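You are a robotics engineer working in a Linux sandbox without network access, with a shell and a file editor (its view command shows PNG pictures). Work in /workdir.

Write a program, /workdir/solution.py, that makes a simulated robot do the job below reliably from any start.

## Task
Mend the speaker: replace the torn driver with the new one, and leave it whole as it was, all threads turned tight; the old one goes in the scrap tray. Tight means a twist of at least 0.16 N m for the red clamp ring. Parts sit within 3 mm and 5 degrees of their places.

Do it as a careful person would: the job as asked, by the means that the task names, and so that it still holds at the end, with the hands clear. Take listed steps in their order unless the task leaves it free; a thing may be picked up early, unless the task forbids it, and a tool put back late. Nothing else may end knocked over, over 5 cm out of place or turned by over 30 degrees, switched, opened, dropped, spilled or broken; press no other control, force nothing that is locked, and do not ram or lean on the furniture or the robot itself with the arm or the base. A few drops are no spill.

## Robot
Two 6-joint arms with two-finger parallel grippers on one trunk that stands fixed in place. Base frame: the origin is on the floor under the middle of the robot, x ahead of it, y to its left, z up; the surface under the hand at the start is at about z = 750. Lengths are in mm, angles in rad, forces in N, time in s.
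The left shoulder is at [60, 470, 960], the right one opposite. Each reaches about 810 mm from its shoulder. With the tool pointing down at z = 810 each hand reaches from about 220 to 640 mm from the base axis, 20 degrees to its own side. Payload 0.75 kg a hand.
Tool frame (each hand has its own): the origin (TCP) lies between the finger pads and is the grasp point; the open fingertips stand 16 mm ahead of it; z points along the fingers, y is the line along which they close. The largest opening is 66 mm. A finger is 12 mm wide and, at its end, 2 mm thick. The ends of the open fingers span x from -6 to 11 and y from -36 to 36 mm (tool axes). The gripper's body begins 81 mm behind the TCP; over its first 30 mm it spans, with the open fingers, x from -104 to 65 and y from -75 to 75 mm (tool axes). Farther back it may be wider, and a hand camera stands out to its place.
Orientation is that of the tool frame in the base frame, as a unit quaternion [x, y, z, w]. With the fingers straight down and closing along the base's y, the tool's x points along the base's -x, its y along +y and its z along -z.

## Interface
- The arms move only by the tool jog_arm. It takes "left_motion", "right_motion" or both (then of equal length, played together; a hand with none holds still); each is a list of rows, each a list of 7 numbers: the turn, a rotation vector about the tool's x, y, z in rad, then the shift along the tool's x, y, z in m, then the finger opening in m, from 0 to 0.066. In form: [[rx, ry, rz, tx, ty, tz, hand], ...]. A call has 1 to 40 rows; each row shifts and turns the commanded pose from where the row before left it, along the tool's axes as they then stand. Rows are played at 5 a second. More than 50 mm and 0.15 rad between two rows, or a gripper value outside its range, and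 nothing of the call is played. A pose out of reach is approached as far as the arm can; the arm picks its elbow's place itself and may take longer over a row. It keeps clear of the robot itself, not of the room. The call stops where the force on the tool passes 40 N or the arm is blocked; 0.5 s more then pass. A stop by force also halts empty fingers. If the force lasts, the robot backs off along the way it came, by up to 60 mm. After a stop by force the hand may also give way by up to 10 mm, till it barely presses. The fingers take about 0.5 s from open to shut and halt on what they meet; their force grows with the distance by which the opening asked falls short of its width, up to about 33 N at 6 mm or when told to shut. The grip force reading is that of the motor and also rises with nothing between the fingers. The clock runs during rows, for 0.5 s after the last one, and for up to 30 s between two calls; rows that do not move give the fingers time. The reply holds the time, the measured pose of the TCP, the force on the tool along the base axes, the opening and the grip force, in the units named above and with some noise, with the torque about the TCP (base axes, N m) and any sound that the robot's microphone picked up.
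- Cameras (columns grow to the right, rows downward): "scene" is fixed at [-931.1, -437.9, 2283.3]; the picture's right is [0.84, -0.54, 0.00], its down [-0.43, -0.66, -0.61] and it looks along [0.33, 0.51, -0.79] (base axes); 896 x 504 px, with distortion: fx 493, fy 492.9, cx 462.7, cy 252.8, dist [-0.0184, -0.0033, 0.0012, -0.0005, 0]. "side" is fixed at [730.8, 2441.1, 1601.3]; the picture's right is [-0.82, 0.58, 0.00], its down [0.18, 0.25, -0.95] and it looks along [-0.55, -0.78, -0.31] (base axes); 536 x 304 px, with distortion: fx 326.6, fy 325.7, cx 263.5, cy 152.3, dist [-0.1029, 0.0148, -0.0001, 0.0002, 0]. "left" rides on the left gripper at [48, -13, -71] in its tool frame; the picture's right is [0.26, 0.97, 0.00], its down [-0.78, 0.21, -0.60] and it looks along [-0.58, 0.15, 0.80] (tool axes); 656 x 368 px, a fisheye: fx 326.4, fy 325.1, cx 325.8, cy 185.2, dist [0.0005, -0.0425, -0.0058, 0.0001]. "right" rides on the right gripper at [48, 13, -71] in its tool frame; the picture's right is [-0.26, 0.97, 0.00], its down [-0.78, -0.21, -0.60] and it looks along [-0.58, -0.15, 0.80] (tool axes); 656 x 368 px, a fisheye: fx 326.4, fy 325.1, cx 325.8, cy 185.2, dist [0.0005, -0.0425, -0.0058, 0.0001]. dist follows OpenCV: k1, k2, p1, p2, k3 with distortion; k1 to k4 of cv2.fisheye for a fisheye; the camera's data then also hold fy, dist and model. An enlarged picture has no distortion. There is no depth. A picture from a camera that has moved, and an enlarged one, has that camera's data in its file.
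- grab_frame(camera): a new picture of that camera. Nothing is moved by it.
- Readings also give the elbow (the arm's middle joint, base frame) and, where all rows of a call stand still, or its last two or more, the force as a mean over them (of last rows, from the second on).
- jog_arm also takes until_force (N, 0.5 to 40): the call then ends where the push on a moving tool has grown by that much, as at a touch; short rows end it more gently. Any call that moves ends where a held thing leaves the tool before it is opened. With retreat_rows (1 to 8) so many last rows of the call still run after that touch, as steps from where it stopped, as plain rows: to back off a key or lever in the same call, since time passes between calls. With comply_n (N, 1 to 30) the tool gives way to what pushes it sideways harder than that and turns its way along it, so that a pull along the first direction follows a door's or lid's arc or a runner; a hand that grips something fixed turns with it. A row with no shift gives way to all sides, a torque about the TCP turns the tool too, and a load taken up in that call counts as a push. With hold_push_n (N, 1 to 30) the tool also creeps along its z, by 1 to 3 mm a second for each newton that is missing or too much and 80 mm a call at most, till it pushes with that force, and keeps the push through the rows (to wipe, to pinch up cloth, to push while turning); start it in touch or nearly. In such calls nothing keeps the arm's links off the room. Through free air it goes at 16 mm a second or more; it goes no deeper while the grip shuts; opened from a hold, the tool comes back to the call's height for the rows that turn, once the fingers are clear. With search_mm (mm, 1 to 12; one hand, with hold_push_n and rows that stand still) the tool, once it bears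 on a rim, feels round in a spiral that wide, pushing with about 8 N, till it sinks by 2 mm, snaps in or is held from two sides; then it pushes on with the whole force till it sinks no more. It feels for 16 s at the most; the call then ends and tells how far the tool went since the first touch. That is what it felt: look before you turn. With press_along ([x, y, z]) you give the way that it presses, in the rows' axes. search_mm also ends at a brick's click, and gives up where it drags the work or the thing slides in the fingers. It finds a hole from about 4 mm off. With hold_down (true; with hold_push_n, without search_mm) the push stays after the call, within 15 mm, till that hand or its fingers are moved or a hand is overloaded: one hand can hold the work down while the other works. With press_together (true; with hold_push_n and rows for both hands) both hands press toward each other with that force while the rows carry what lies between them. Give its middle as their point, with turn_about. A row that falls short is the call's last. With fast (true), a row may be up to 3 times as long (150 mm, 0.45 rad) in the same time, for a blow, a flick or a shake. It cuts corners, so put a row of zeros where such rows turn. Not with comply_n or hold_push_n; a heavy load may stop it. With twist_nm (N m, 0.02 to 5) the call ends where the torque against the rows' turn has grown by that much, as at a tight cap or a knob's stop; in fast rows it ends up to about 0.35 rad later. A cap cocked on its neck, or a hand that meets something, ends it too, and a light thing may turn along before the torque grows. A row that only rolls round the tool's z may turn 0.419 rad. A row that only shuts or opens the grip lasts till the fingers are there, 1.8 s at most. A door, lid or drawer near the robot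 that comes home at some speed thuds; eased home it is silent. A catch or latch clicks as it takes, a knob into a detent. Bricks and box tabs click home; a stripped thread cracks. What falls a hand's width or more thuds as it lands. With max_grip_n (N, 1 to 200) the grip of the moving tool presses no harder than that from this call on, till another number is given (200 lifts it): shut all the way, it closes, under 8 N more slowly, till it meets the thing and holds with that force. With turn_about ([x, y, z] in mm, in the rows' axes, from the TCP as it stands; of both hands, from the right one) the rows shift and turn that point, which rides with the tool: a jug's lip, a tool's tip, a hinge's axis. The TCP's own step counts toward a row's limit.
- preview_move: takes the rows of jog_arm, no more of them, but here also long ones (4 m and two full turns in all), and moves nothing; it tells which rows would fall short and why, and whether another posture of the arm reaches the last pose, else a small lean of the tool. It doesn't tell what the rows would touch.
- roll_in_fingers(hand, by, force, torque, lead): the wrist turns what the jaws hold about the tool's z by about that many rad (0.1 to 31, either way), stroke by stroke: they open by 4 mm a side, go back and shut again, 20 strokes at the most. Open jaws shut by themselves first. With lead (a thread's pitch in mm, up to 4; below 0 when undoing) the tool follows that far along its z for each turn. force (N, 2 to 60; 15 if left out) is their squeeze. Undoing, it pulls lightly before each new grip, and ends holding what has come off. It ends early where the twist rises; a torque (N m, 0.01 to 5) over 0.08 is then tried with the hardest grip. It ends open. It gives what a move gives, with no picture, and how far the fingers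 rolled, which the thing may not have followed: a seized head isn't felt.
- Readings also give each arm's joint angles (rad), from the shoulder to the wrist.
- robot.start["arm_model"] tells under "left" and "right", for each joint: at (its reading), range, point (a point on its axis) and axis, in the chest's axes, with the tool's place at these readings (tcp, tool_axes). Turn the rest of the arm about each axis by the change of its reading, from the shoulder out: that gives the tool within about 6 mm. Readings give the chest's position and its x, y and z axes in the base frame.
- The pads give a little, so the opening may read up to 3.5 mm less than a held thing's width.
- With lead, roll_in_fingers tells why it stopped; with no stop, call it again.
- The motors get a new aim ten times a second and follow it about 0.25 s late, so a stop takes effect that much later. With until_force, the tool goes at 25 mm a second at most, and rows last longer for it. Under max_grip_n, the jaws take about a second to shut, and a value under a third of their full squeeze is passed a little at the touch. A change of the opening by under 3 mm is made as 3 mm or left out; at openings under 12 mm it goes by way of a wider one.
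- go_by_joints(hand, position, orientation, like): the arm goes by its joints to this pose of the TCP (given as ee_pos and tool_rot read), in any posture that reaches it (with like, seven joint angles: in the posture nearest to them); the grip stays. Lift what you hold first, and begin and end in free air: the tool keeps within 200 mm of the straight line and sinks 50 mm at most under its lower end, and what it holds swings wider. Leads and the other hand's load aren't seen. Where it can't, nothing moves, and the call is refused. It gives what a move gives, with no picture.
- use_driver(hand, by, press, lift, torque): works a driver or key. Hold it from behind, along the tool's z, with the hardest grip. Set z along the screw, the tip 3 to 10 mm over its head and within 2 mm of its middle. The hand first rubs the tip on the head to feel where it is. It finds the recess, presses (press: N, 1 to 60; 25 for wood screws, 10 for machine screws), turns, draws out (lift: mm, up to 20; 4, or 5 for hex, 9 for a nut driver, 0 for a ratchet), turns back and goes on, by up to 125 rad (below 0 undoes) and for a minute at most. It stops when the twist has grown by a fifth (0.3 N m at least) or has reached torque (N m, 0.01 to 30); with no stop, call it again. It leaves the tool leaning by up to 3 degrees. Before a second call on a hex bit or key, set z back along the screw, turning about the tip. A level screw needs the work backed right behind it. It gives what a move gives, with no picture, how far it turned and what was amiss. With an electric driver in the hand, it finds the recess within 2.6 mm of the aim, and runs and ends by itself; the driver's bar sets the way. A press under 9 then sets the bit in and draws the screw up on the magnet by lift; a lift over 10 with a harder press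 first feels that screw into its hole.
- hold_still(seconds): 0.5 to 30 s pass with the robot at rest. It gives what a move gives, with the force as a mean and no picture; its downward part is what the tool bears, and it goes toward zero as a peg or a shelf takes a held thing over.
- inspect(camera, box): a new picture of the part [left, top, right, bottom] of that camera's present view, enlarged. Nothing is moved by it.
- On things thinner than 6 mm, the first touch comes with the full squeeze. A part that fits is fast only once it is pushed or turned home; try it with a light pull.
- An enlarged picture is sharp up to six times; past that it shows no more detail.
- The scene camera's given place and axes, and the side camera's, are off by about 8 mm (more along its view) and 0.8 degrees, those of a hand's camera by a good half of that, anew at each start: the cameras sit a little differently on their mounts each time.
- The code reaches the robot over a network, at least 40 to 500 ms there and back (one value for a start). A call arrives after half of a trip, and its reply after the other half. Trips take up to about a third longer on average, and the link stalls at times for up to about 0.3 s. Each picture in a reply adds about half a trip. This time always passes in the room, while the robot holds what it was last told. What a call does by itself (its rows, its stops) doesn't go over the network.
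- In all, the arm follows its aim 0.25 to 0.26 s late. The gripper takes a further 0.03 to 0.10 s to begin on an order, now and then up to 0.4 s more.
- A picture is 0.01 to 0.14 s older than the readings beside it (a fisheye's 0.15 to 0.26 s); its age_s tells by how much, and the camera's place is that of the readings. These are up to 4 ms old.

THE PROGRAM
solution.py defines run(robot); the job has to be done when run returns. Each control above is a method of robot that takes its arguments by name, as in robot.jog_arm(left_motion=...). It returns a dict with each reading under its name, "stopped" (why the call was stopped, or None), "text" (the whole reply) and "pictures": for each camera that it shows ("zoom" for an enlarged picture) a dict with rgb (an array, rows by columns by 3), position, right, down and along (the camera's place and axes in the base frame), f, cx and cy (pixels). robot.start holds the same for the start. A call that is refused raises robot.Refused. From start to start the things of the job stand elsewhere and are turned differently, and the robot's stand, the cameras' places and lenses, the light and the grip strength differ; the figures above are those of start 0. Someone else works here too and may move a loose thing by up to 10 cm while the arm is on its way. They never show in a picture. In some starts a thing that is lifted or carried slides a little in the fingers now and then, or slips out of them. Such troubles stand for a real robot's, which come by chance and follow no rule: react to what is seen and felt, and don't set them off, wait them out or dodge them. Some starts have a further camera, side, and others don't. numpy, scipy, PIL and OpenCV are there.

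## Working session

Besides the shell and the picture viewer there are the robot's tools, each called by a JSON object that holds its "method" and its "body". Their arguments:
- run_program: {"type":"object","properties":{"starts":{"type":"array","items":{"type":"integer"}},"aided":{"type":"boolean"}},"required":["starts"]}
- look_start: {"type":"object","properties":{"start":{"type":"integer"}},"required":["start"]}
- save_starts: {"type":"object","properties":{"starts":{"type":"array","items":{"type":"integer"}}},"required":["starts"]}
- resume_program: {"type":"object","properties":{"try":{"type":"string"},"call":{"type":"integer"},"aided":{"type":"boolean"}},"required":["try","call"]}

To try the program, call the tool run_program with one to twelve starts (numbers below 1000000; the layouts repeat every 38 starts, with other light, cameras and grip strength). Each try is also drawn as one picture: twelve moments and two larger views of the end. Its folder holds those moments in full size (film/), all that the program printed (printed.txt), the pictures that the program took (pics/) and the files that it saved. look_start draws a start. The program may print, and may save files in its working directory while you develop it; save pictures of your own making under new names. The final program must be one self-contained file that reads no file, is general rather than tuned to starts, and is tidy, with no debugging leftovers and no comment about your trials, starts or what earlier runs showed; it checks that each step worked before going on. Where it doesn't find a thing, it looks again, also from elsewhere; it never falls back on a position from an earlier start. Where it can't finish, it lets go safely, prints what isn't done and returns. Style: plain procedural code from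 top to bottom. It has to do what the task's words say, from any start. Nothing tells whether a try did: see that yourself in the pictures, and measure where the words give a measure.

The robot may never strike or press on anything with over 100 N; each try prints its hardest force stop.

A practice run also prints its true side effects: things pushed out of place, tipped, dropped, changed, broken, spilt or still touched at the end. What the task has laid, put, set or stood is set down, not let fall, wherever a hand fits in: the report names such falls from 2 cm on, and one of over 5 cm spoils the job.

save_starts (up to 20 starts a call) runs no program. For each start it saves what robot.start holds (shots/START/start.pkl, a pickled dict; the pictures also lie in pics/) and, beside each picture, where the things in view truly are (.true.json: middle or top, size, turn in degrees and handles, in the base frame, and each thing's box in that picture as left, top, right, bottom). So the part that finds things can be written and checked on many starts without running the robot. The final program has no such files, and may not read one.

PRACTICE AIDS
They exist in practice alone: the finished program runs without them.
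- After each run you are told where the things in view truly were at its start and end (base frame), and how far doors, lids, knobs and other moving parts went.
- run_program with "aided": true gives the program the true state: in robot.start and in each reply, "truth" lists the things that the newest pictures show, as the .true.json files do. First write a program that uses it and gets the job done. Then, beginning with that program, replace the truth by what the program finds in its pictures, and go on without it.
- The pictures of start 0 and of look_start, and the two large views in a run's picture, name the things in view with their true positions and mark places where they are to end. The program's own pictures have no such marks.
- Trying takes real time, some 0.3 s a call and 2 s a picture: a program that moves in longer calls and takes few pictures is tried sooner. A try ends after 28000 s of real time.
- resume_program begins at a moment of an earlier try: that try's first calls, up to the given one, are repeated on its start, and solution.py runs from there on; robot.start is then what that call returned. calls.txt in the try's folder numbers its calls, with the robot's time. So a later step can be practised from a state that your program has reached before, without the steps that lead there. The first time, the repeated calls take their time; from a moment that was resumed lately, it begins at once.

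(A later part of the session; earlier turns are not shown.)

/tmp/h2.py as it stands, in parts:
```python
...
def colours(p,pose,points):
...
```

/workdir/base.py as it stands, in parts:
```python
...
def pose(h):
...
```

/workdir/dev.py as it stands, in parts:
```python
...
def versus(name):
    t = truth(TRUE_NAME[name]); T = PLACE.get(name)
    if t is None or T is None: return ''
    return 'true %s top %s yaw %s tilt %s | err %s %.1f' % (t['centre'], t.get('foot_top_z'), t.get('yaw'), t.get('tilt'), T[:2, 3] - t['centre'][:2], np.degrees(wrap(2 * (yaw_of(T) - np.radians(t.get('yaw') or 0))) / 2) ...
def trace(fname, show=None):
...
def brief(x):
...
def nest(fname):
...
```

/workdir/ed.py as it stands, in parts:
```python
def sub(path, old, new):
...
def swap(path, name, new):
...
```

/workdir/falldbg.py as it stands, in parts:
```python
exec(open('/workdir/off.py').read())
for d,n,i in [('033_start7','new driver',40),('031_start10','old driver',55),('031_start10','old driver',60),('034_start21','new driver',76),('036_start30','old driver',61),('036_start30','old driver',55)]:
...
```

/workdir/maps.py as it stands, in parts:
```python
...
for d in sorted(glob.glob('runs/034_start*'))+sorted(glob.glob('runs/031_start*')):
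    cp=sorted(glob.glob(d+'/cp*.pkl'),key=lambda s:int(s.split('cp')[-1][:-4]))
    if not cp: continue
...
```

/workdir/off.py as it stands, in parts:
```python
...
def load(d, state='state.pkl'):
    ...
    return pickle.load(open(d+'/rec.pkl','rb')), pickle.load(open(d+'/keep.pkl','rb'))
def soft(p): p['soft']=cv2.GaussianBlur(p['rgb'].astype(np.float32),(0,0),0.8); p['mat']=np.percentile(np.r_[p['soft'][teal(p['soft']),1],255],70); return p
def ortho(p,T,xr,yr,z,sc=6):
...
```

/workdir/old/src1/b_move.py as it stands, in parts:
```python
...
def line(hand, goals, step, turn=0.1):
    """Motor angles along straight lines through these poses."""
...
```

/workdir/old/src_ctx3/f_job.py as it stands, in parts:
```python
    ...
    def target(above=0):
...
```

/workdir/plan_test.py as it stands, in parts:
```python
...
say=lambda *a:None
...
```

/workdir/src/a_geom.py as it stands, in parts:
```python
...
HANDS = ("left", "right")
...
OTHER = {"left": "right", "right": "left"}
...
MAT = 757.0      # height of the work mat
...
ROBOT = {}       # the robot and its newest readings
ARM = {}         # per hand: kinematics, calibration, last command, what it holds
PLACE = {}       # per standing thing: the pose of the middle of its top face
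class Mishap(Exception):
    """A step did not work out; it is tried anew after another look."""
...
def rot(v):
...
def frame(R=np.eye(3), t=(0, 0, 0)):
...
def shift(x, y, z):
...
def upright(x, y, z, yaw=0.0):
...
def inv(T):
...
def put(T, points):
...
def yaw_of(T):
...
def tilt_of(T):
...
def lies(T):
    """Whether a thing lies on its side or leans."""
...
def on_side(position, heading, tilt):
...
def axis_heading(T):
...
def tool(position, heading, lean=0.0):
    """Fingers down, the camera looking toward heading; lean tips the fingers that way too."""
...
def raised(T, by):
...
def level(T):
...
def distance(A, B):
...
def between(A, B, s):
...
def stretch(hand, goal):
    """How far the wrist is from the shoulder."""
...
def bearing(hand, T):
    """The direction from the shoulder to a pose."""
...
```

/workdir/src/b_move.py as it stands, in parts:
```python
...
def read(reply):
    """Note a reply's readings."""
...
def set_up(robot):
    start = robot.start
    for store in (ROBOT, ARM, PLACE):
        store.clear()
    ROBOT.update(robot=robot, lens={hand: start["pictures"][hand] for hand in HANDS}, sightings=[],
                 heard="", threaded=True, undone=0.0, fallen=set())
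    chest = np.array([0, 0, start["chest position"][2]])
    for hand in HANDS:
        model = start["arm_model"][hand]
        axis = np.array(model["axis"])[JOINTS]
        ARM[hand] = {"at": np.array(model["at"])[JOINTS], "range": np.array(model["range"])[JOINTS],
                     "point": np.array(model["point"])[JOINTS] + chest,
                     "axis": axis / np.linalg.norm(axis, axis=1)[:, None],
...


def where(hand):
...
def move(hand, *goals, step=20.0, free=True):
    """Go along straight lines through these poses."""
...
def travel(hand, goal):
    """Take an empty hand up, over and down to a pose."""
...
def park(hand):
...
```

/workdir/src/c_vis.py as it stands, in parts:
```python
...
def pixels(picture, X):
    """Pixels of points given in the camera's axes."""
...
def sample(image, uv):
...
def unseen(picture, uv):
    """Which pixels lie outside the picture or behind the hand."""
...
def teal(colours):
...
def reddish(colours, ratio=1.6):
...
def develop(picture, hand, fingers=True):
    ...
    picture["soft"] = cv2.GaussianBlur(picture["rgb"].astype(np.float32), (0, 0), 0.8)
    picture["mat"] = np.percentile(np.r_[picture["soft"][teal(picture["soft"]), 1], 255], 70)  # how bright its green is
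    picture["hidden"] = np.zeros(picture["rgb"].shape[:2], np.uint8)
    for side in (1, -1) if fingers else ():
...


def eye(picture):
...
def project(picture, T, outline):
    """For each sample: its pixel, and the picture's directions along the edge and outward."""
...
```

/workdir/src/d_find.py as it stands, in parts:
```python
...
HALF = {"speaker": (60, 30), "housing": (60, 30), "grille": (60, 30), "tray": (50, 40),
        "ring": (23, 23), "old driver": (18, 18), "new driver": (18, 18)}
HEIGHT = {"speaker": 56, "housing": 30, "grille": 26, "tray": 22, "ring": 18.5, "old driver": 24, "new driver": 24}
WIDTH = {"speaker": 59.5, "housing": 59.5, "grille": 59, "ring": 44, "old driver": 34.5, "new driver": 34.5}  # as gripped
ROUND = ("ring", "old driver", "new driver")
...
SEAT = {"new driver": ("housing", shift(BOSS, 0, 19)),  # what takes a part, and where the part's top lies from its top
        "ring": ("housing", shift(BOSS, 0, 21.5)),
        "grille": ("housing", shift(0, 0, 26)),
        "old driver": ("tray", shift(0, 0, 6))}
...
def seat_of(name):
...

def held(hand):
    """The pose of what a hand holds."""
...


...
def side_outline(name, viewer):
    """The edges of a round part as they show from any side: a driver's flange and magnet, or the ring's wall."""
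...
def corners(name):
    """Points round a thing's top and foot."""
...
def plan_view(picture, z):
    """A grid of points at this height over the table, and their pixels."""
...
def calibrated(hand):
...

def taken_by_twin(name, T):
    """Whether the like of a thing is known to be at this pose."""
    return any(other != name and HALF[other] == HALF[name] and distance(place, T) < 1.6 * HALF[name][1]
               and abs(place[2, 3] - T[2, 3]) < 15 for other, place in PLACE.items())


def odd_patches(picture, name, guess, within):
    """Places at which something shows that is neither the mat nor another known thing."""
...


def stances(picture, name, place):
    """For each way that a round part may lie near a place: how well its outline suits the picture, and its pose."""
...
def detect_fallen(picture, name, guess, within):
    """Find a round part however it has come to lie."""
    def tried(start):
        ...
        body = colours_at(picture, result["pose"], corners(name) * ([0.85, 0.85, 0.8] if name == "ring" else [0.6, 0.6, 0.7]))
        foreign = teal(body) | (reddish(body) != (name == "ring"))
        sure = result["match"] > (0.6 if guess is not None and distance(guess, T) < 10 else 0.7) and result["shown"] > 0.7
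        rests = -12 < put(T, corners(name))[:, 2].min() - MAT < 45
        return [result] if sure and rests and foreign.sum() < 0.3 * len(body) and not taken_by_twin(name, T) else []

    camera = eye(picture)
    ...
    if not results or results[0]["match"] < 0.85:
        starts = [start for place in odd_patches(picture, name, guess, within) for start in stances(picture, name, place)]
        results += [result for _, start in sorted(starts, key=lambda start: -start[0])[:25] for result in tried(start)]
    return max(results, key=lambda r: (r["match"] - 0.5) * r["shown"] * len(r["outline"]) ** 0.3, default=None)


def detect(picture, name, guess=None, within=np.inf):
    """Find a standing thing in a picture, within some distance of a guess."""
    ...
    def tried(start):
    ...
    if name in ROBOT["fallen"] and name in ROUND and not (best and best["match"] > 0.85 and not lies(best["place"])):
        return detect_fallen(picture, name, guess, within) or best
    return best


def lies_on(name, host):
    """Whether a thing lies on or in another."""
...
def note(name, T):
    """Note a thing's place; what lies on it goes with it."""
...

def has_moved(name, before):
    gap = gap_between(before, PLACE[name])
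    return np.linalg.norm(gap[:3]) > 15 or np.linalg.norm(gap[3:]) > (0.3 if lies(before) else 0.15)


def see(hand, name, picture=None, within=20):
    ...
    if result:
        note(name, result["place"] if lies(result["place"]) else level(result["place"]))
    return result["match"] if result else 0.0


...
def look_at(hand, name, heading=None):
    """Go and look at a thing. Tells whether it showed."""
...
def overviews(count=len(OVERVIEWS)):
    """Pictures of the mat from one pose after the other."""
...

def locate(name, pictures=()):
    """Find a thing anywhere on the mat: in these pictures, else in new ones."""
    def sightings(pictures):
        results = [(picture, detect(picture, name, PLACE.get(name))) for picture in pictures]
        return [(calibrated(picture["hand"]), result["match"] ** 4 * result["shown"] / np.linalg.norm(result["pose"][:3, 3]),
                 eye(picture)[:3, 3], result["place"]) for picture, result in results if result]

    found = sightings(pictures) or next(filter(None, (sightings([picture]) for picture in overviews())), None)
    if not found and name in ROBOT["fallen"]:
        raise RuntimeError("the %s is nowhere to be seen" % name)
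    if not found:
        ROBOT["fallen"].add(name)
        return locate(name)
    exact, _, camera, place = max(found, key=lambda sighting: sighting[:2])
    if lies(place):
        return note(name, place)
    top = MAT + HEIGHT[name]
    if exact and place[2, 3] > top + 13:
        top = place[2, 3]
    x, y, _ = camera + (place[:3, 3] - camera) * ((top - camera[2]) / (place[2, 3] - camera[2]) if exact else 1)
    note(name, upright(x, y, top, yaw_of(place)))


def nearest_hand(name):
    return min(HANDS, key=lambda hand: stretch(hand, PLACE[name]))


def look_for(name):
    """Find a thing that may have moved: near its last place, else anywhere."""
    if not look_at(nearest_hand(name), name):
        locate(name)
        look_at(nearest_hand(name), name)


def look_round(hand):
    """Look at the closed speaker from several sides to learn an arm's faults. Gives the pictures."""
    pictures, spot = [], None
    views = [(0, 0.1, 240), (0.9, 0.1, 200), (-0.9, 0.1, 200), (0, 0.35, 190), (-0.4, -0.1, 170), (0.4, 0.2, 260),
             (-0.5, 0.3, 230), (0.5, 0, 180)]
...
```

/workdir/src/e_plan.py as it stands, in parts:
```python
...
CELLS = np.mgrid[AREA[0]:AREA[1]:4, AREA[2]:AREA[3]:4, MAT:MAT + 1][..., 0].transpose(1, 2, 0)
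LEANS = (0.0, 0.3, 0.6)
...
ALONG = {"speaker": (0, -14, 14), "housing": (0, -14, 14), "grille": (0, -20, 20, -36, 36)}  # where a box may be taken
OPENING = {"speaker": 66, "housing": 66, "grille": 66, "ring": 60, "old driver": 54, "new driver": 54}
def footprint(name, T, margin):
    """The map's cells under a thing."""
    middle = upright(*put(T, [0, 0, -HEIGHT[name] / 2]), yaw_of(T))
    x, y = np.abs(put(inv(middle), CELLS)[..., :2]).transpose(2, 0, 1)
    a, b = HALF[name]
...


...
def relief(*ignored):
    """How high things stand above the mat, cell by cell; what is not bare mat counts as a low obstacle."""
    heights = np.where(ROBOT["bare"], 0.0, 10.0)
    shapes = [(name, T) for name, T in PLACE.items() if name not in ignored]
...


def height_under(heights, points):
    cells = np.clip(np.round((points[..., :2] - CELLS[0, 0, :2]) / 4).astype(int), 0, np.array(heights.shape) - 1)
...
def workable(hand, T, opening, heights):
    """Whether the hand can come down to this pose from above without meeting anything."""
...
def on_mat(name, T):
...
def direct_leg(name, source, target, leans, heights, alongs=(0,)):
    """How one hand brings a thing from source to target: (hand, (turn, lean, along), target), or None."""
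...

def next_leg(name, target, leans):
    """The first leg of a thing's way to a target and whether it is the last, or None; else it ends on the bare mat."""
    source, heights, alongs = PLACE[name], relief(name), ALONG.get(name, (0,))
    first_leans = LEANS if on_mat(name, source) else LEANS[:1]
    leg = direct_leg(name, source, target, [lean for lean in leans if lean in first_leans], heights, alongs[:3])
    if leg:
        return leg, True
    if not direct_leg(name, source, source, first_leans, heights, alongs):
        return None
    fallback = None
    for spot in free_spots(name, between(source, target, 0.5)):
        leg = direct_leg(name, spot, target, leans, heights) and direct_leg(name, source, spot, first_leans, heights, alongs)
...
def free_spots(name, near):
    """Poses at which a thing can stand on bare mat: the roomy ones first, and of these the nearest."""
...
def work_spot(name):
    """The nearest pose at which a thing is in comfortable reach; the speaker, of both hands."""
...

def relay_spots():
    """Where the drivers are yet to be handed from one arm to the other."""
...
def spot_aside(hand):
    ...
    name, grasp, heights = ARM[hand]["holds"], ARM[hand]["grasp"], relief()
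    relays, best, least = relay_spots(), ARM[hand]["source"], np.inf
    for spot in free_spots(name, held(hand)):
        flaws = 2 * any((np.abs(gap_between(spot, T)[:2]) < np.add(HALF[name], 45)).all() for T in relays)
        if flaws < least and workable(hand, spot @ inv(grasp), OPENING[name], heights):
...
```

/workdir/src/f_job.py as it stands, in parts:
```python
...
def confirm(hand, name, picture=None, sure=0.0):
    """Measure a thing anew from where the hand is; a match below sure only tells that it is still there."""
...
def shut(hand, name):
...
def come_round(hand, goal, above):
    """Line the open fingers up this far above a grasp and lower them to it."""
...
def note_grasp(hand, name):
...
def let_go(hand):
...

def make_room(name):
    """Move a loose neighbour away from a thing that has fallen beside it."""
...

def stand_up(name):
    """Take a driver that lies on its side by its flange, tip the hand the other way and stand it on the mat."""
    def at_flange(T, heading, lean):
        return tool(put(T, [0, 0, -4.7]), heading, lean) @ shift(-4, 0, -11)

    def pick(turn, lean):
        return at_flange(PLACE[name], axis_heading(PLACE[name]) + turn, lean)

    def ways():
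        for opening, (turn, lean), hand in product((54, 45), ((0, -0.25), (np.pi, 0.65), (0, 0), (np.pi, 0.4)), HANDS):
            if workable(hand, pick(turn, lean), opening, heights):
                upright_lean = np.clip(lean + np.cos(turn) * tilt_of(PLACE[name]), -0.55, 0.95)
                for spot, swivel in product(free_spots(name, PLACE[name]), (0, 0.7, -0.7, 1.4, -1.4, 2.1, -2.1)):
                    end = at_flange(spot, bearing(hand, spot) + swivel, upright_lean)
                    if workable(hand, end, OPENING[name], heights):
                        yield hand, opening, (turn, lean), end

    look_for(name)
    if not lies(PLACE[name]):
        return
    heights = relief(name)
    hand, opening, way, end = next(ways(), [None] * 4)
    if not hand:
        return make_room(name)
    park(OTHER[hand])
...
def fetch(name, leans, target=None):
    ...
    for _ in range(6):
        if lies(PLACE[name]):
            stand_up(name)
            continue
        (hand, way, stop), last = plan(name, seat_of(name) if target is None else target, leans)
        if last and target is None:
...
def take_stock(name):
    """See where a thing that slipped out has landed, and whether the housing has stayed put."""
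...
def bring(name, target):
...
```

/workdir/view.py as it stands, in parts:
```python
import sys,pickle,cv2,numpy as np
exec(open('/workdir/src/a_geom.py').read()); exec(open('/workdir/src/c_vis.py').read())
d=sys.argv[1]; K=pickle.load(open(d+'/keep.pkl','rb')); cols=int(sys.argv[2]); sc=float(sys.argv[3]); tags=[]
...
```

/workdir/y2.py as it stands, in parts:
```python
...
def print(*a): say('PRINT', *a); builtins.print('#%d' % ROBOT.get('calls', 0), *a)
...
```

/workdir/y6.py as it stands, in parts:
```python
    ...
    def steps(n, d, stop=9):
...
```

View /tmp/m.png

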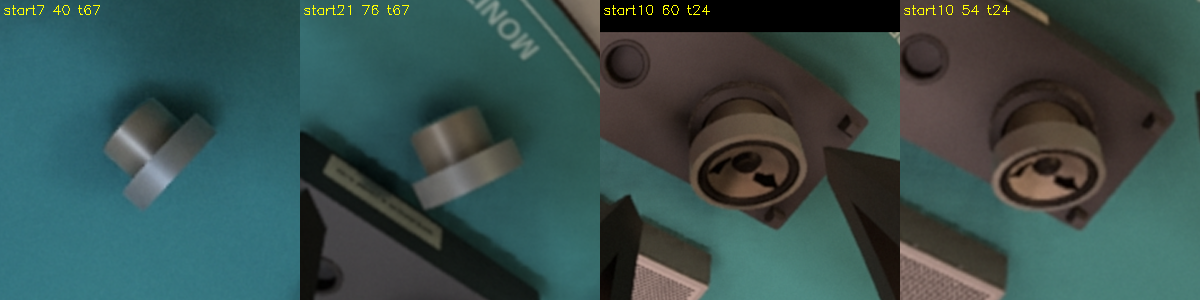

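```bash
cd /workdir && python3 - <<'E'
from ed import *
swap('d_find.py','odd_patches','''def odd_places(picture, name, guess, within):
    """Groups of neighbouring places at which something else than the mat shows, down on it or up on another thing."""
    heights = cv2.resize(relief(name), None, fx=2, fy=2, interpolation=cv2.INTER_NEAREST)
    around = cv2.dilate(np.uint8(heights == 0), np.ones((25, 25))) > 0
    for floor, likely in ((0, around & (heights < 12)), (32, cv2.dilate(heights, np.ones((7, 7))) > 20)):
        grid, uv = plan_view(picture, MAT + floor + 15)
        likely &= cv2.blur(np.float32(suits(picture, name, sample(picture["soft"], uv))), (9, 9)) > 0.4
        likely &= ~unseen(picture, uv) & (np.linalg.norm(grid - eye(picture)[:3, 3], axis=2) < 400)
        places = grid[likely & (guess is None or np.linalg.norm(grid[..., :2] - guess[:2, 3], axis=2) < within)]
        for tile in np.unique(places // 50, axis=0):
            yield places[(places // 50 == tile).all(1)]
''')
swap('d_find.py','stances','''def stances(picture, name, places):
    """The likeliest poses of a round part that lies in any way at one of these places."""
    view, middle, scored = inv(eye(picture)), places.mean(0), []
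    slides = (pixels(picture, put(view, places)) - pixels(picture, put(view, middle)))[:, None]
    across = 1.8 * picture["f"] / np.linalg.norm(put(view, middle))
    for heading, tilt in [*product(np.arange(18) * np.pi / 9, (0.35, 0.75, 1.17, 1.5)), (0, np.pi)]:
        T = view @ on_side(middle, heading, tilt) @ shift(0, 0, 10)
        edges = side_outline(name, inv(T)[:3, 3])[::3]
        uv, _, normal = project(picture, T, edges)
        inside, outside = [sample(picture["soft"], uv + slides + side * across * normal) for side in (-1, 1)]
        scores = np.tanh(((outside - inside) * edges[:, 9:]).sum(2) / (0.1 * picture["mat"])).mean(1)
        scored.append((scores.max(), on_side(places[scores.argmax()], heading, tilt) @ shift(0, 0, 10)))
    return [T for score, T in sorted(scored, key=lambda pair: -pair[0])[:8] if score > 0.35]
''')
sub('d_find.py','''        foreign = teal(body) | (reddish(body) != (name == "ring"))
''','')
sub('d_find.py','''        return [result] if sure and rests and foreign.sum() < 0.3 * len(body) and not taken_by_twin(name, T) else []
''','''        return [result] if sure and rests and suits(picture, name, body).mean() > 0.6 and not taken_by_twin(name, T) else []
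''')
sub('d_find.py','''        starts = [start for place in odd_patches(picture, name, guess, within) for start in stances(picture, name, place)]
        results += [result for _, start in sorted(starts, key=lambda start: -start[0])[:25] for result in tried(start)]
''','''        for places in odd_places(picture, name, guess, within):
            results += [result for start in stances(picture, name, places) for result in tried(start)]
''')
sub('d_find.py','def odd_places(','''def suits(picture, name, colours):
    """Which colours can be those of a round part: red for the ring, less teal than the mat for a driver."""
    if name == "ring":
        return reddish(colours)
    return (colours[..., 0] > (picture["hue"] + 0.13) * colours[..., 1]) & ~reddish(colours)


def odd_places(''')
swap('d_find.py','taken_by_twin','''def taken_by_twin(name, T):
    """Whether the like of a thing is known to be at this pose."""
    return any(other != name and HALF[other] == HALF[name] and distance(middle_of(other, place), middle_of(name, T)) < 1.4 * HALF[name][1]
               and abs(place[2, 3] - T[2, 3]) < 15 + 15 * lies(T) for other, place in PLACE.items())
''')
sub('d_find.py','def held(hand):','''def middle_of(name, T):
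    return upright(*put(T, [0, 0, -HEIGHT[name] / 2]), yaw_of(T))


def held(hand):''')
sub('e_plan.py','''    middle = upright(*put(T, [0, 0, -HEIGHT[name] / 2]), yaw_of(T))
    x, y = np.abs(put(inv(middle), CELLS)''','''    x, y = np.abs(put(inv(middle_of(name, T)), CELLS)''')
sub('c_vis.py','''    picture["mat"] = np.percentile(np.r_[picture["soft"][teal(picture["soft"]), 1], 255], 70)  # how bright its green is
''','''    red, green, _ = np.vstack([picture["soft"][teal(picture["soft"])], [128, 255, 255]]).T
    picture.update(mat=np.percentile(green, 70), hue=np.median(red / green))   # the mat's brightness and colour
''')
sub('b_move.py','''fallen=set())''','''fallen=set(), bare=np.ones(CELLS.shape[:2], bool))''')
sub('./off.py',"""p['mat']=np.percentile(np.r_[p['soft'][teal(p['soft']),1],255],70); return p""","""r,g,_=np.vstack([p['soft'][teal(p['soft'])],[128,255,255]]).T; p.update(mat=np.percentile(g,70),hue=np.median(r/g)); return p""")
E
(timeout 570 python3 falltest.py 0 1 2 3 > /tmp/a.txt 2>&1 &  timeout 570 python3 falltest.py 4 5 6 > /tmp/b.txt 2>&1; wait); cat /tmp/a.txt /tmp/b.txt
```

```text
031_start10 24 9.9s 51(160):0.73 e2 t23 h51 | 53(384):0.92 e12 t59 h125 | 54(179):0.75 e2 t22 h49 | 55(196):- | 57(178):0.72 e2 t23 h50 | 59(384):1.00 e235 t13 h150 | 60(122):0.87 e2 t24 h51
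031_start7 67 8.6s 64(172):0.99 e2 t65 h161 | 65(410):0.74 e154 t172 h-68 | 66(377):0.75 e5 t63 h159 | 69(385):- | 71(280):0.95 e3 t64 h159 | 73(370):- | 74(281):0.80 e6 t65 h162 | 76(383):- | 77(271):- | 80(283):0.86 e5 t66 h161
033_start7 67 9.4s 9(180):0.87 e3 t70 h15 | 10(268):- | 11(181):0.84 e2 t71 h16 | 12(151):0.91 e2 t66 h17 | 13(177):0.81 e2 t64 h17 | 15(179):0.80 e3 t71 h15 | 16(151):0.88 e2 t65 h17
033_start7 67 8.9s 38(185):0.97 e1 t66 h94 | 39(260):- | 40(181):0.90 e3 t67 h94 | 41(146):0.94 e1 t65 h94
034_start21 67 11.4s 73(169):0.99 e3 t65 h77 | 74(203):0.98 e3 t65 h77 | 75(172):0.95 e3 t66 h77 | 76(173):0.91 e4 t67 h76
036_start30 82 8.4s 51(167):0.79 e5 t77 h59 | 52(514):0.70 e324 t175 h-89 | 53(484):- | 54(478):- | 55(365):0.70 e7 t77 h59 | 56(339):- | 58(374):0.72 e6 t80 h61 | 61(269):0.75 e3 t83 h58 | 62(306):- | 63(285):- | 64(391):-
036_start34 27 9.0s 65(191):0.81 e2 t26 h31 | 66(393):- | 67(354):0.78 e7 t25 h32 | 68(324):- | 70(468):- | 71(454):- | 72(288):0.83 e4 t26 h32 | 73(325):0.97 e8 t25 h34 | 74(184):0.91 e1 t26 h32 | 75(224):0.85 e3 t27 h30 | 76(223):0.84 e4 t26 h31 | 77(180):0.86 e1 t26 h30 | 78(390):- | 79(130):0.84 e1 t27 h30 | 80(223):0.86 e4 t26 h31 | 81(265):- | 82(164):0.91 e2 t27 h31 | 83(182):0.90 e2 t26 h32 | 84(394):- | 85(184):0.87 e2 t26 h32
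```

```bash
cd /workdir && python3 - <<'E'
from ed import *
sub('d_find.py','''        sure = result["match"] > (0.6 if guess is not None and distance(guess, T) < 10 else 0.7) and result["shown"] > 0.7
''','''        least = 0.85 if tilt_of(T) > 2.6 else 0.6 if guess is not None and distance(guess, T) < 10 else 0.7
        sure = result["match"] > least and result["shown"] > 0.7
''')
sub('d_find.py','''        return detect_fallen(picture, name, guess, within) or best
    return best
''','''        best = detect_fallen(picture, name, guess, within) or best
    if best and not (name in ROBOT["fallen"] and lies(best["place"])):
        best["place"] = level(best["place"])
    return best
''')
sub('d_find.py','''        note(name, result["place"] if lies(result["place"]) else level(result["place"]))''','''        note(name, result["place"])''')
swap('d_find.py','has_moved','''def has_moved(name, before):
    x_axis, _, z_axis, position = np.linalg.norm(PLACE[name] - before, axis=0)
    return position > 15 or (z_axis > 0.3 if name in ROUND else x_axis > 0.15)
''')
swap('d_find.py','locate','''def locate(name, pictures=()):
    """Find a thing anywhere on the mat: in these pictures, else in new ones."""
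    def sightings(pictures):
        results = [(picture, detect(picture, name, PLACE.get(name))) for picture in pictures]
        return [(calibrated(picture["hand"]), result["match"] ** 4 * result["shown"] / np.linalg.norm(result["pose"][:3, 3]),
                 result["match"], eye(picture)[:3, 3], result["place"]) for picture, result in results if result]

    found = sightings(pictures)
    for picture in () if found else overviews():
        found += sightings([picture])
        if found and found[-1][2] > 0.8:
            break
    if not found and name in ROBOT["fallen"]:
        raise RuntimeError("the %s is nowhere to be seen" % name)
    if not found:
        ROBOT["fallen"].add(name)
        return locate(name)
    exact, _, _, camera, place = max(found, key=lambda sighting: sighting[:2])
    if lies(place):
        return note(name, place)
    top = MAT + HEIGHT[name]
    if exact and place[2, 3] > top + 13:
        top = place[2, 3]
    x, y, _ = camera + (place[:3, 3] - camera) * ((top - camera[2]) / (place[2, 3] - camera[2]) if exact else 1)
    note(name, upright(x, y, top, yaw_of(place)))
''')
swap('d_find.py','nearest_hand','')
swap('d_find.py','look_for','''def look_for(name):
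    """Find a thing that may have moved: from several sides of its last place, else anywhere."""
    def shows():
        near, far = sorted(HANDS, key=lambda hand: stretch(hand, PLACE[name]))
        return any(look_at(hand, name, bearing(hand, PLACE[name]) + turn)
                   for hand, turn in ((near, 0), (near, 1.1), (near, -1.1), (far, 0)))

    if not shows():
        locate(name)
        shows()
''')
swap('e_plan.py','free_spots','''def free_spots(name, near, lanes=()):
    """Poses at which a thing can stand on bare mat: first the near ones that are roomy and off these lanes."""
    free = np.uint8(relief(name) == 0)
    for other in ROBOT["fallen"] & set(PLACE) - {name}:
        free[footprint(other, PLACE[other], 30)] = 0
    quiet = free.copy()
    for lane in lanes:
        cv2.line(quiet, *[cell_of(T[:3, 3])[::-1].tolist() for T in lane], 0, 10)
    rooms = [4 * cv2.distanceTransform(area, cv2.DIST_L2, 5) for area in (free, quiet)]
    middles = CELLS[:80:3, ::3].reshape(-1, 3)
    a, b = HALF[name]
    core = corners(name) * [1 - 8 / a, 1 - 8 / b, 0]
    core = np.vstack([core, core / 2])
    spots = []
    for swivel in [0] if name in ROUND else np.arange(-1.2, 1.21, 0.15):
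        yaw = yaw_of(near) + swivel
        margin, berth = [height_under(room, middles[:, None] + put(upright(0, 0, 0, yaw), core)).min(1) - 8 for room in rooms]
        cost = np.linalg.norm(middles[:, :2] - near[:2, 3], axis=1) + 70 * abs(swivel)
        cost += 6 * np.maximum(0, 25 - margin) + 4 * np.maximum(0, 45 - berth)
        spots += [(c, x, y, yaw) for c, (x, y, _) in zip(cost[margin > 6], middles[margin > 6])]
    for _, x, y, yaw in sorted(spots):
        yield upright(x, y, MAT + HEIGHT[name], yaw)
''')
swap('e_plan.py','height_under','''def cell_of(points):
    return np.clip(np.round((points[..., :2] - CELLS[0, 0, :2]) / 4).astype(int), 0, np.array(CELLS.shape[:2]) - 1)


def height_under(heights, points):
    cells = cell_of(points)
    return heights[cells[..., 0], cells[..., 1]]
''')
sub('e_plan.py','np.where(ROBOT["bare"], 0.0, 10.0)','np.where(ROBOT["bare"], 0.0, 9.0)')
swap('e_plan.py','relay_spots','''def drivers_ways():
    """The poses that each driver has yet to pass: where it is, where it is handed from arm to arm, and its seat."""
    ways = []
    for name, leans in (("old driver", LEANS), ("new driver", LEANS[:1])):
        if name in PLACE and SEAT[name][0] in PLACE:
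            leg, last = next_leg(name, seat_of(name), leans) or (None, True)
            ways.append([PLACE[name], *([] if last else [leg[2]]), seat_of(name)])
    return ways
''')
sub('e_plan.py','''    relays, best, least = relay_spots(), ARM[hand]["source"], np.inf
    for spot in free_spots(name, held(hand)):
''','''    ways, best, least = drivers_ways(), ARM[hand]["source"], np.inf
    relays = [T for way in ways for T in way[1:-1]]
    for spot in free_spots(name, held(hand), [lane for way in ways for lane in zip(way, way[1:])]):
''')
open('src/e_plan.py','a').write('''

def askew_grasp(name, heading, lean, beyond):
    """The tool's pose nearest to this heading and lean that closes across a round part, however that lies."""
    T = tool(put(PLACE[name], [0, 0, -4.7]), heading, lean)
    hinge = np.cross(PLACE[name][:3, 2], T[:3, 1])
    skew = np.arcsin(PLACE[name][:3, 2] @ T[:3, 1])
    return frame(rot(skew * hinge / (np.linalg.norm(hinge) + 1e-9)) @ T[:3, :3], T[:3, 3]) @ shift(-4, 0, beyond - 16), skew


def way_to_stand(name, opening, beyond, heights):
    """How to take a fallen round part and stand it up: (hand, opening, grasp's figures, the tool's last pose), or None."""
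    ways = []
    for heading, lean in product(axis_heading(PLACE[name]) + np.arange(24) * np.pi / 12, (0, -0.25, 0.35, 0.65)):
        T, skew = askew_grasp(name, heading, lean, beyond)
        x, _, z = PLACE[name][:3, 2] @ T[:3, :3]
        last_lean = np.clip(np.arctan2(-x, -z), -0.55, 0.95)
        cost = 2 * abs(np.arctan2(-x, -z) - last_lean) + abs(skew) + 0.3 * abs(lean) + 0.3 * abs(last_lean)
        ways += [(cost + stretch(hand, T) / 1000, hand, (heading, lean, beyond), last_lean)
                 for hand in HANDS if abs(skew) < 0.5 and workable(hand, T, opening, heights)]
    spots = list(free_spots(name, PLACE[name]))[:300]
    for _, hand, figures, last_lean in sorted(ways):
        body = put(inv(askew_grasp(name, *figures)[0]) @ PLACE[name], corners(name))
        for spot, swivel in product(spots, (0, 0.7, -0.7, 1.4, -1.4, 2.1, -2.1)):
            T = tool((*spot[:2, 3], 0), bearing(hand, spot) + swivel, last_lean)
            T = raised(T, MAT - put(T, body)[:, 2].min())
            if workable(hand, T, OPENING[name], heights):
                return hand, opening, figures, T
    return None


def room_for(name):
    """The nearest loose neighbour of a thing that can be moved away, and where to; or None."""
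    for margin, (other, T) in product((8, 16, 28), PLACE.items()):
        loose = other not in (name, "tray") and on_mat(other, T) and not lies(T) and not lies_on(name, other)
        if loose and (footprint(name, PLACE[name], margin) & footprint(other, T, 1)).any():
            spot = work_spot(other)
            if next_leg(other, spot, LEANS):
                return other, spot
    return None
''')
swap('f_job.py','make_room','')
swap('f_job.py','stand_up','''def stand_up(name):
    """Take a round part that lies askew or hemmed in and stand it on the open mat; or else make room for that."""
    ROBOT["fallen"].add(name)
    look_for(name)
    heights = relief(name)
    way = way_to_stand(name, OPENING[name], 5, heights)
    neighbour = not way and room_for(name)
    if neighbour:
        return bring(*neighbour)
    way = way or way_to_stand(name, WIDTH[name] + 9, 2.5, cv2.erode(heights, np.ones((3, 3))))
    if not way:
        raise Mishap("no hand can take the %s as it lies" % name)
    hand, ARM[hand]["opening"], figures, end = way
    park(OTHER[hand])
    travel(hand, askew_grasp(name, *figures)[0] @ shift(0, 0, -60))
    confirm(hand, name, None, 0.7)
    come_round(hand, askew_grasp(name, *figures)[0], 32)
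    shut(hand, name)
    note_grasp(hand, name)
    travel(hand, raised(end, 12))
    move(hand, raised(end, -5), step=2.5, free=False)
    let_go(hand)
    take_stock(name)
'''.replace('''hand, ARM[hand]["opening"], figures, end = way\n''','''hand, opening, figures, end = way\n    ARM[hand]["opening"] = opening\n'''))
sub('f_job.py','''        if lies(PLACE[name]):
            stand_up(name)
            continue
''','''        if name in ROUND and (lies(PLACE[name]) or not can_take(name)):
            stand_up(name)
            continue
''')
sub('e_plan.py','''    source, heights, alongs = PLACE[name], relief(name), ALONG.get(name, (0,))
    first_leans = LEANS if on_mat(name, source) else LEANS[:1]
    leg = direct_leg(name, source, target, [lean for lean in leans if lean in first_leans], heights, alongs[:3])
    if leg:
        return leg, True
    if not direct_leg(name, source, source, first_leans, heights, alongs):
        return None
''','''    if not can_take(name):
        return None
    source, heights, alongs, first_leans = PLACE[name], relief(name), ALONG.get(name, (0,)), leans_for(name)
    leg = direct_leg(name, source, target, [lean for lean in leans if lean in first_leans], heights, alongs[:3])
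    if leg:
        return leg, True
''')
sub('e_plan.py','def next_leg(','''def leans_for(name):
    return LEANS if on_mat(name, PLACE[name]) else LEANS[:1]


def can_take(name):
    return bool(direct_leg(name, PLACE[name], PLACE[name], leans_for(name), relief(name), ALONG.get(name, (0,))))


def next_leg(''')
E
grep -n "nearest_hand\|relay_spots" src/*.py y2.py
cat > mc.py <<'E'
exec(open('/workdir/off.py').read())
import time,collections
rng=np.random.default_rng(int(sys.argv[1])); tally=collections.Counter(); t0=time.time()
runs=[d for d in sorted(glob.glob('runs/03[46]_start*')) if len(glob.glob(d+'/cp*.pkl'))>=6]
while time.time()-t0<float(sys.argv[2]):
    d=runs[rng.integers(len(runs))]; cps=sorted(glob.glob(d+'/cp*.pkl'),key=lambda s:int(s.split('cp')[-1][:-4]))
    k=rng.integers(3); name=('old driver','new driver','ring')[k]
    A,P,R=pickle.load(open(cps[2+k],'rb')); ARM.update(A); PLACE.clear(); PLACE.update(P); ROBOT.update(R); ROBOT['fallen']={name}
    a,b=PLACE[name],seat_of(name); PLACE.pop(name); h=cv2.erode(relief(),np.ones((3,3)))
    for _ in range(200):
        c=between(a,b,rng.uniform())[:3,3]+rng.normal(0,25,3); tilt=rng.choice([0,1.17,1.17,0.45]) if k<2 else rng.choice([0,0,0.25,1.57])
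        T=on_side(c,rng.uniform(-3.14,3.14),tilt); T=raised(T,MAT-put(T,corners(name)*[1,1,1])[:,2].min()+(-3 if tilt==1.17 else 0))
        if (h*footprint(name,T,-2)).max()<=(9 if 0<tilt<.5 else 0): break
    PLACE[name]=T; steps=[]
    if not lies(T) and can_take(name): tally['plain']+=1; continue
    for _ in range(4):
        H=relief(name)
        if way_to_stand(name,OPENING[name],5,H): steps.append('take'); break
        n=room_for(name)
        if n: steps.append(n[0][:3]); PLACE[n[0]]=n[1]; [PLACE.pop(r) for r in list(PLACE) if n[0]=='housing' and r!=name and 'driver' in r and 790<PLACE[r][2,3]]; continue
        steps.append('tight' if way_to_stand(name,WIDTH[name]+9,2.5,cv2.erode(H,np.ones((3,3)))) else 'FAIL'); break
    tally[' '.join(steps)]+=1
    if steps[-1] not in('take','tight'): print(d[5:],name,brief(T),'tilt %.2f'%tilt,steps,'tray',brief(PLACE['tray']),flush=True)
print(dict(tally))
E
(timeout 400 python3 mc.py 1 240 > /tmp/a.txt 2>&1 &  timeout 400 python3 mc.py 2 240 > /tmp/b.txt 2>&1; wait); tail -n 12 /tmp/a.txt /tmp/b.txt
```

```text
==> /tmp/a.txt <==
034_start20 old driver [344.3 -167.8 779.9 y65] tilt 1.17 ['FAIL'] tray [402.0 -206.4 779.0 y-89]
036_start27 old driver [374.7 -147.3 779.9 y168] tilt 1.17 ['hou', 'rin', 'FAIL'] tray [405.5 -220.2 779.0 y-90]
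036_start27 ring [306.4 -70.6 780.0 y86] tilt 1.57 ['FAIL'] tray [406.5 -222.4 781.0 y-90]
034_start23 old driver [445.6 -89.0 779.9 y-55] tilt 1.17 ['gri', 'FAIL'] tray [410.9 -226.7 779.0 y-89]
034_start23 old driver [347.6 -76.7 779.9 y68] tilt 1.17 ['rin', 'FAIL'] tray [410.9 -226.7 779.0 y-89]
034_start14 old driver [343.1 64.1 779.9 y31] tilt 1.17 ['FAIL'] tray [398.9 -214.0 779.0 y-92]
034_start22 old driver [407.9 -143.5 779.9 y165] tilt 1.17 ['hou', 'gri', 'FAIL'] tray [423.3 -216.4 779.0 y-90]
034_start23 ring [331.4 -110.3 780.0 y-78] tilt 1.57 ['FAIL'] tray [410.8 -224.5 780.4 y-89]
034_start9 new driver [386.1 97.1 779.9 y21] tilt 1.17 ['FAIL'] tray [416.0 -217.6 780.9 y-88]
034_start9 old driver [458.0 15.8 779.9 y116] tilt 1.17 ['FAIL'] tray [418.7 -215.5 779.0 y-90]
036_start32 ring [421.9 41.6 780.0 y-68] tilt 1.57 ['FAIL'] tray [405.0 -215.7 781.0 y-90]
{'gri take': 14, 'take': 549, 'plain': 282, 'hou take': 76, 'hou gri take': 7, 'hou FAIL': 4, 'tight': 15, 'FAIL': 9, 'hou gri tight': 3, 'rin take': 2, 'hou gri FAIL': 2, 'rin tight': 3, 'rin FAIL': 2, 'gri hou FAIL': 1, 'hou tight': 2, 'hou rin take': 2, 'gri FAIL': 3, 'hou rin FAIL': 1, 'rin hou take': 1, 'gri tight': 1, 'gri hou take': 4, 'gri hou tight': 1}

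==> /tmp/b.txt <==
036_start29 old driver [405.8 -146.3 779.9 y-23] tilt 1.17 ['FAIL'] tray [407.3 -210.6 779.0 y-90]
036_start29 new driver [353.7 86.1 779.9 y54] tilt 1.17 ['FAIL'] tray [408.1 -209.8 778.5 y-89]
034_start17 old driver [471.6 -205.1 779.9 y116] tilt 1.17 ['rin', 'FAIL'] tray [415.9 -211.0 779.0 y-89]
034_start22 old driver [359.4 -159.9 779.9 y77] tilt 1.17 ['hou', 'FAIL'] tray [423.3 -216.4 779.0 y-90]
034_start20 old driver [418.0 -145.8 779.9 y-148] tilt 1.17 ['gri', 'FAIL'] tray [402.0 -206.4 779.0 y-89]
036_start27 old driver [405.9 -155.3 779.9 y-171] tilt 1.17 ['hou', 'gri', 'FAIL'] tray [405.5 -220.2 779.0 y-90]
034_start9 new driver [379.2 139.7 779.9 y-144] tilt 1.17 ['rin', 'FAIL'] tray [416.0 -217.6 780.9 y-88]
036_start27 ring [311.0 -90.8 780.0 y97] tilt 1.57 ['FAIL'] tray [406.5 -222.4 781.0 y-90]
036_start25 old driver [340.8 -220.1 779.9 y91] tilt 1.17 ['FAIL'] tray [399.6 -269.1 779.0 y-90]
036_start35 old driver [400.1 -144.6 779.9 y-32] tilt 1.17 ['hou', 'gri', 'FAIL'] tray [419.2 -206.4 779.0 y-89]
036_start31 old driver [320.6 37.0 779.9 y-34] tilt 1.17 ['FAIL'] tray [413.3 -213.0 779.0 y-89]
{'take': 502, 'plain': 280, 'hou gri take': 11, 'hou take': 67, 'hou gri tight': 3, 'gri take': 9, 'FAIL': 12, 'gri hou take': 4, 'rin FAIL': 3, 'tight': 17, 'gri tight': 3, 'hou tight': 4, 'gri hou FAIL': 1, 'new take': 1, 'gri FAIL': 3, 'rin hou FAIL': 1, 'gri hou tight': 1, 'hou rin take': 2, 'hou FAIL': 1, 'rin tight': 1, 'hou gri FAIL': 2, 'rin take': 1, 'gri rin tight': 1}
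```

```bash
cd /workdir
cat > y10.py <<'E'
_carry = carry
DROPS = {}
def carry(hand, target):
    arm = ARM[hand]; name = arm['holds']
    if 'rng' not in DROPS: DROPS['rng'] = np.random.default_rng(int(abs(ROBOT['home'][0, 3] * 1000)) % 100000)
    rng = DROPS['rng']; start = held(hand); L = distance(start, target)
    if name in ('ring', 'old driver', 'new driver', 'grille') and L > 45 and DROPS.get(name, 0) < (1 if name in ('grille', 'old driver') else 2) and rng.uniform() < (0.3 if name == 'grille' else 0.7):
        H = relief(); ss = np.linspace(0.1, 0.9, 33)
        under = np.array([height_under(H, between(start, target, s)[:3, 3]) for s in ss])
        edge = np.flatnonzero(np.abs(np.diff(under)) > 5)
        s = ss[rng.choice(edge)] + rng.normal(0, 6) / L if len(edge) and rng.uniform() < 0.75 else rng.uniform(0.15, 0.85)
        mid = level(between(start, target, np.clip(s, 0.1, 0.95)))
        if mid[0, 3] > 335:
            DROPS[name] = DROPS.get(name, 0) + 1
            _carry(hand, mid)
            d = target[:3, 3] - start[:3, 3]; d[2] = 0
            arm.update(opening=float(OPENING[name]), grips=None)
            move(hand, shift(*6 * d / np.linalg.norm(d)) @ where(hand), step=6)
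            say('DROP', name, brief(held(hand)))
            raise Mishap('DROPPED the %s' % name)
    return _carry(hand, target)
for n in ('way_to_stand', 'room_for'): nest(n)
E
python3 - <<'E'
from ed import *
sub('./dev.py',"""    return 'true %s top""","""    T = middle_of(name, T) if lies(T) else T
    return 'true %s top""")
E
timeout 400 python3 plan_test.py | grep -c "ERR"; ./build.sh y2.py y10.py; python3 -c "import ast;ast.parse(open('solution.py').read())"; python3 -m pyflakes solution.py 2>/dev/null | head
```

```text
0
```

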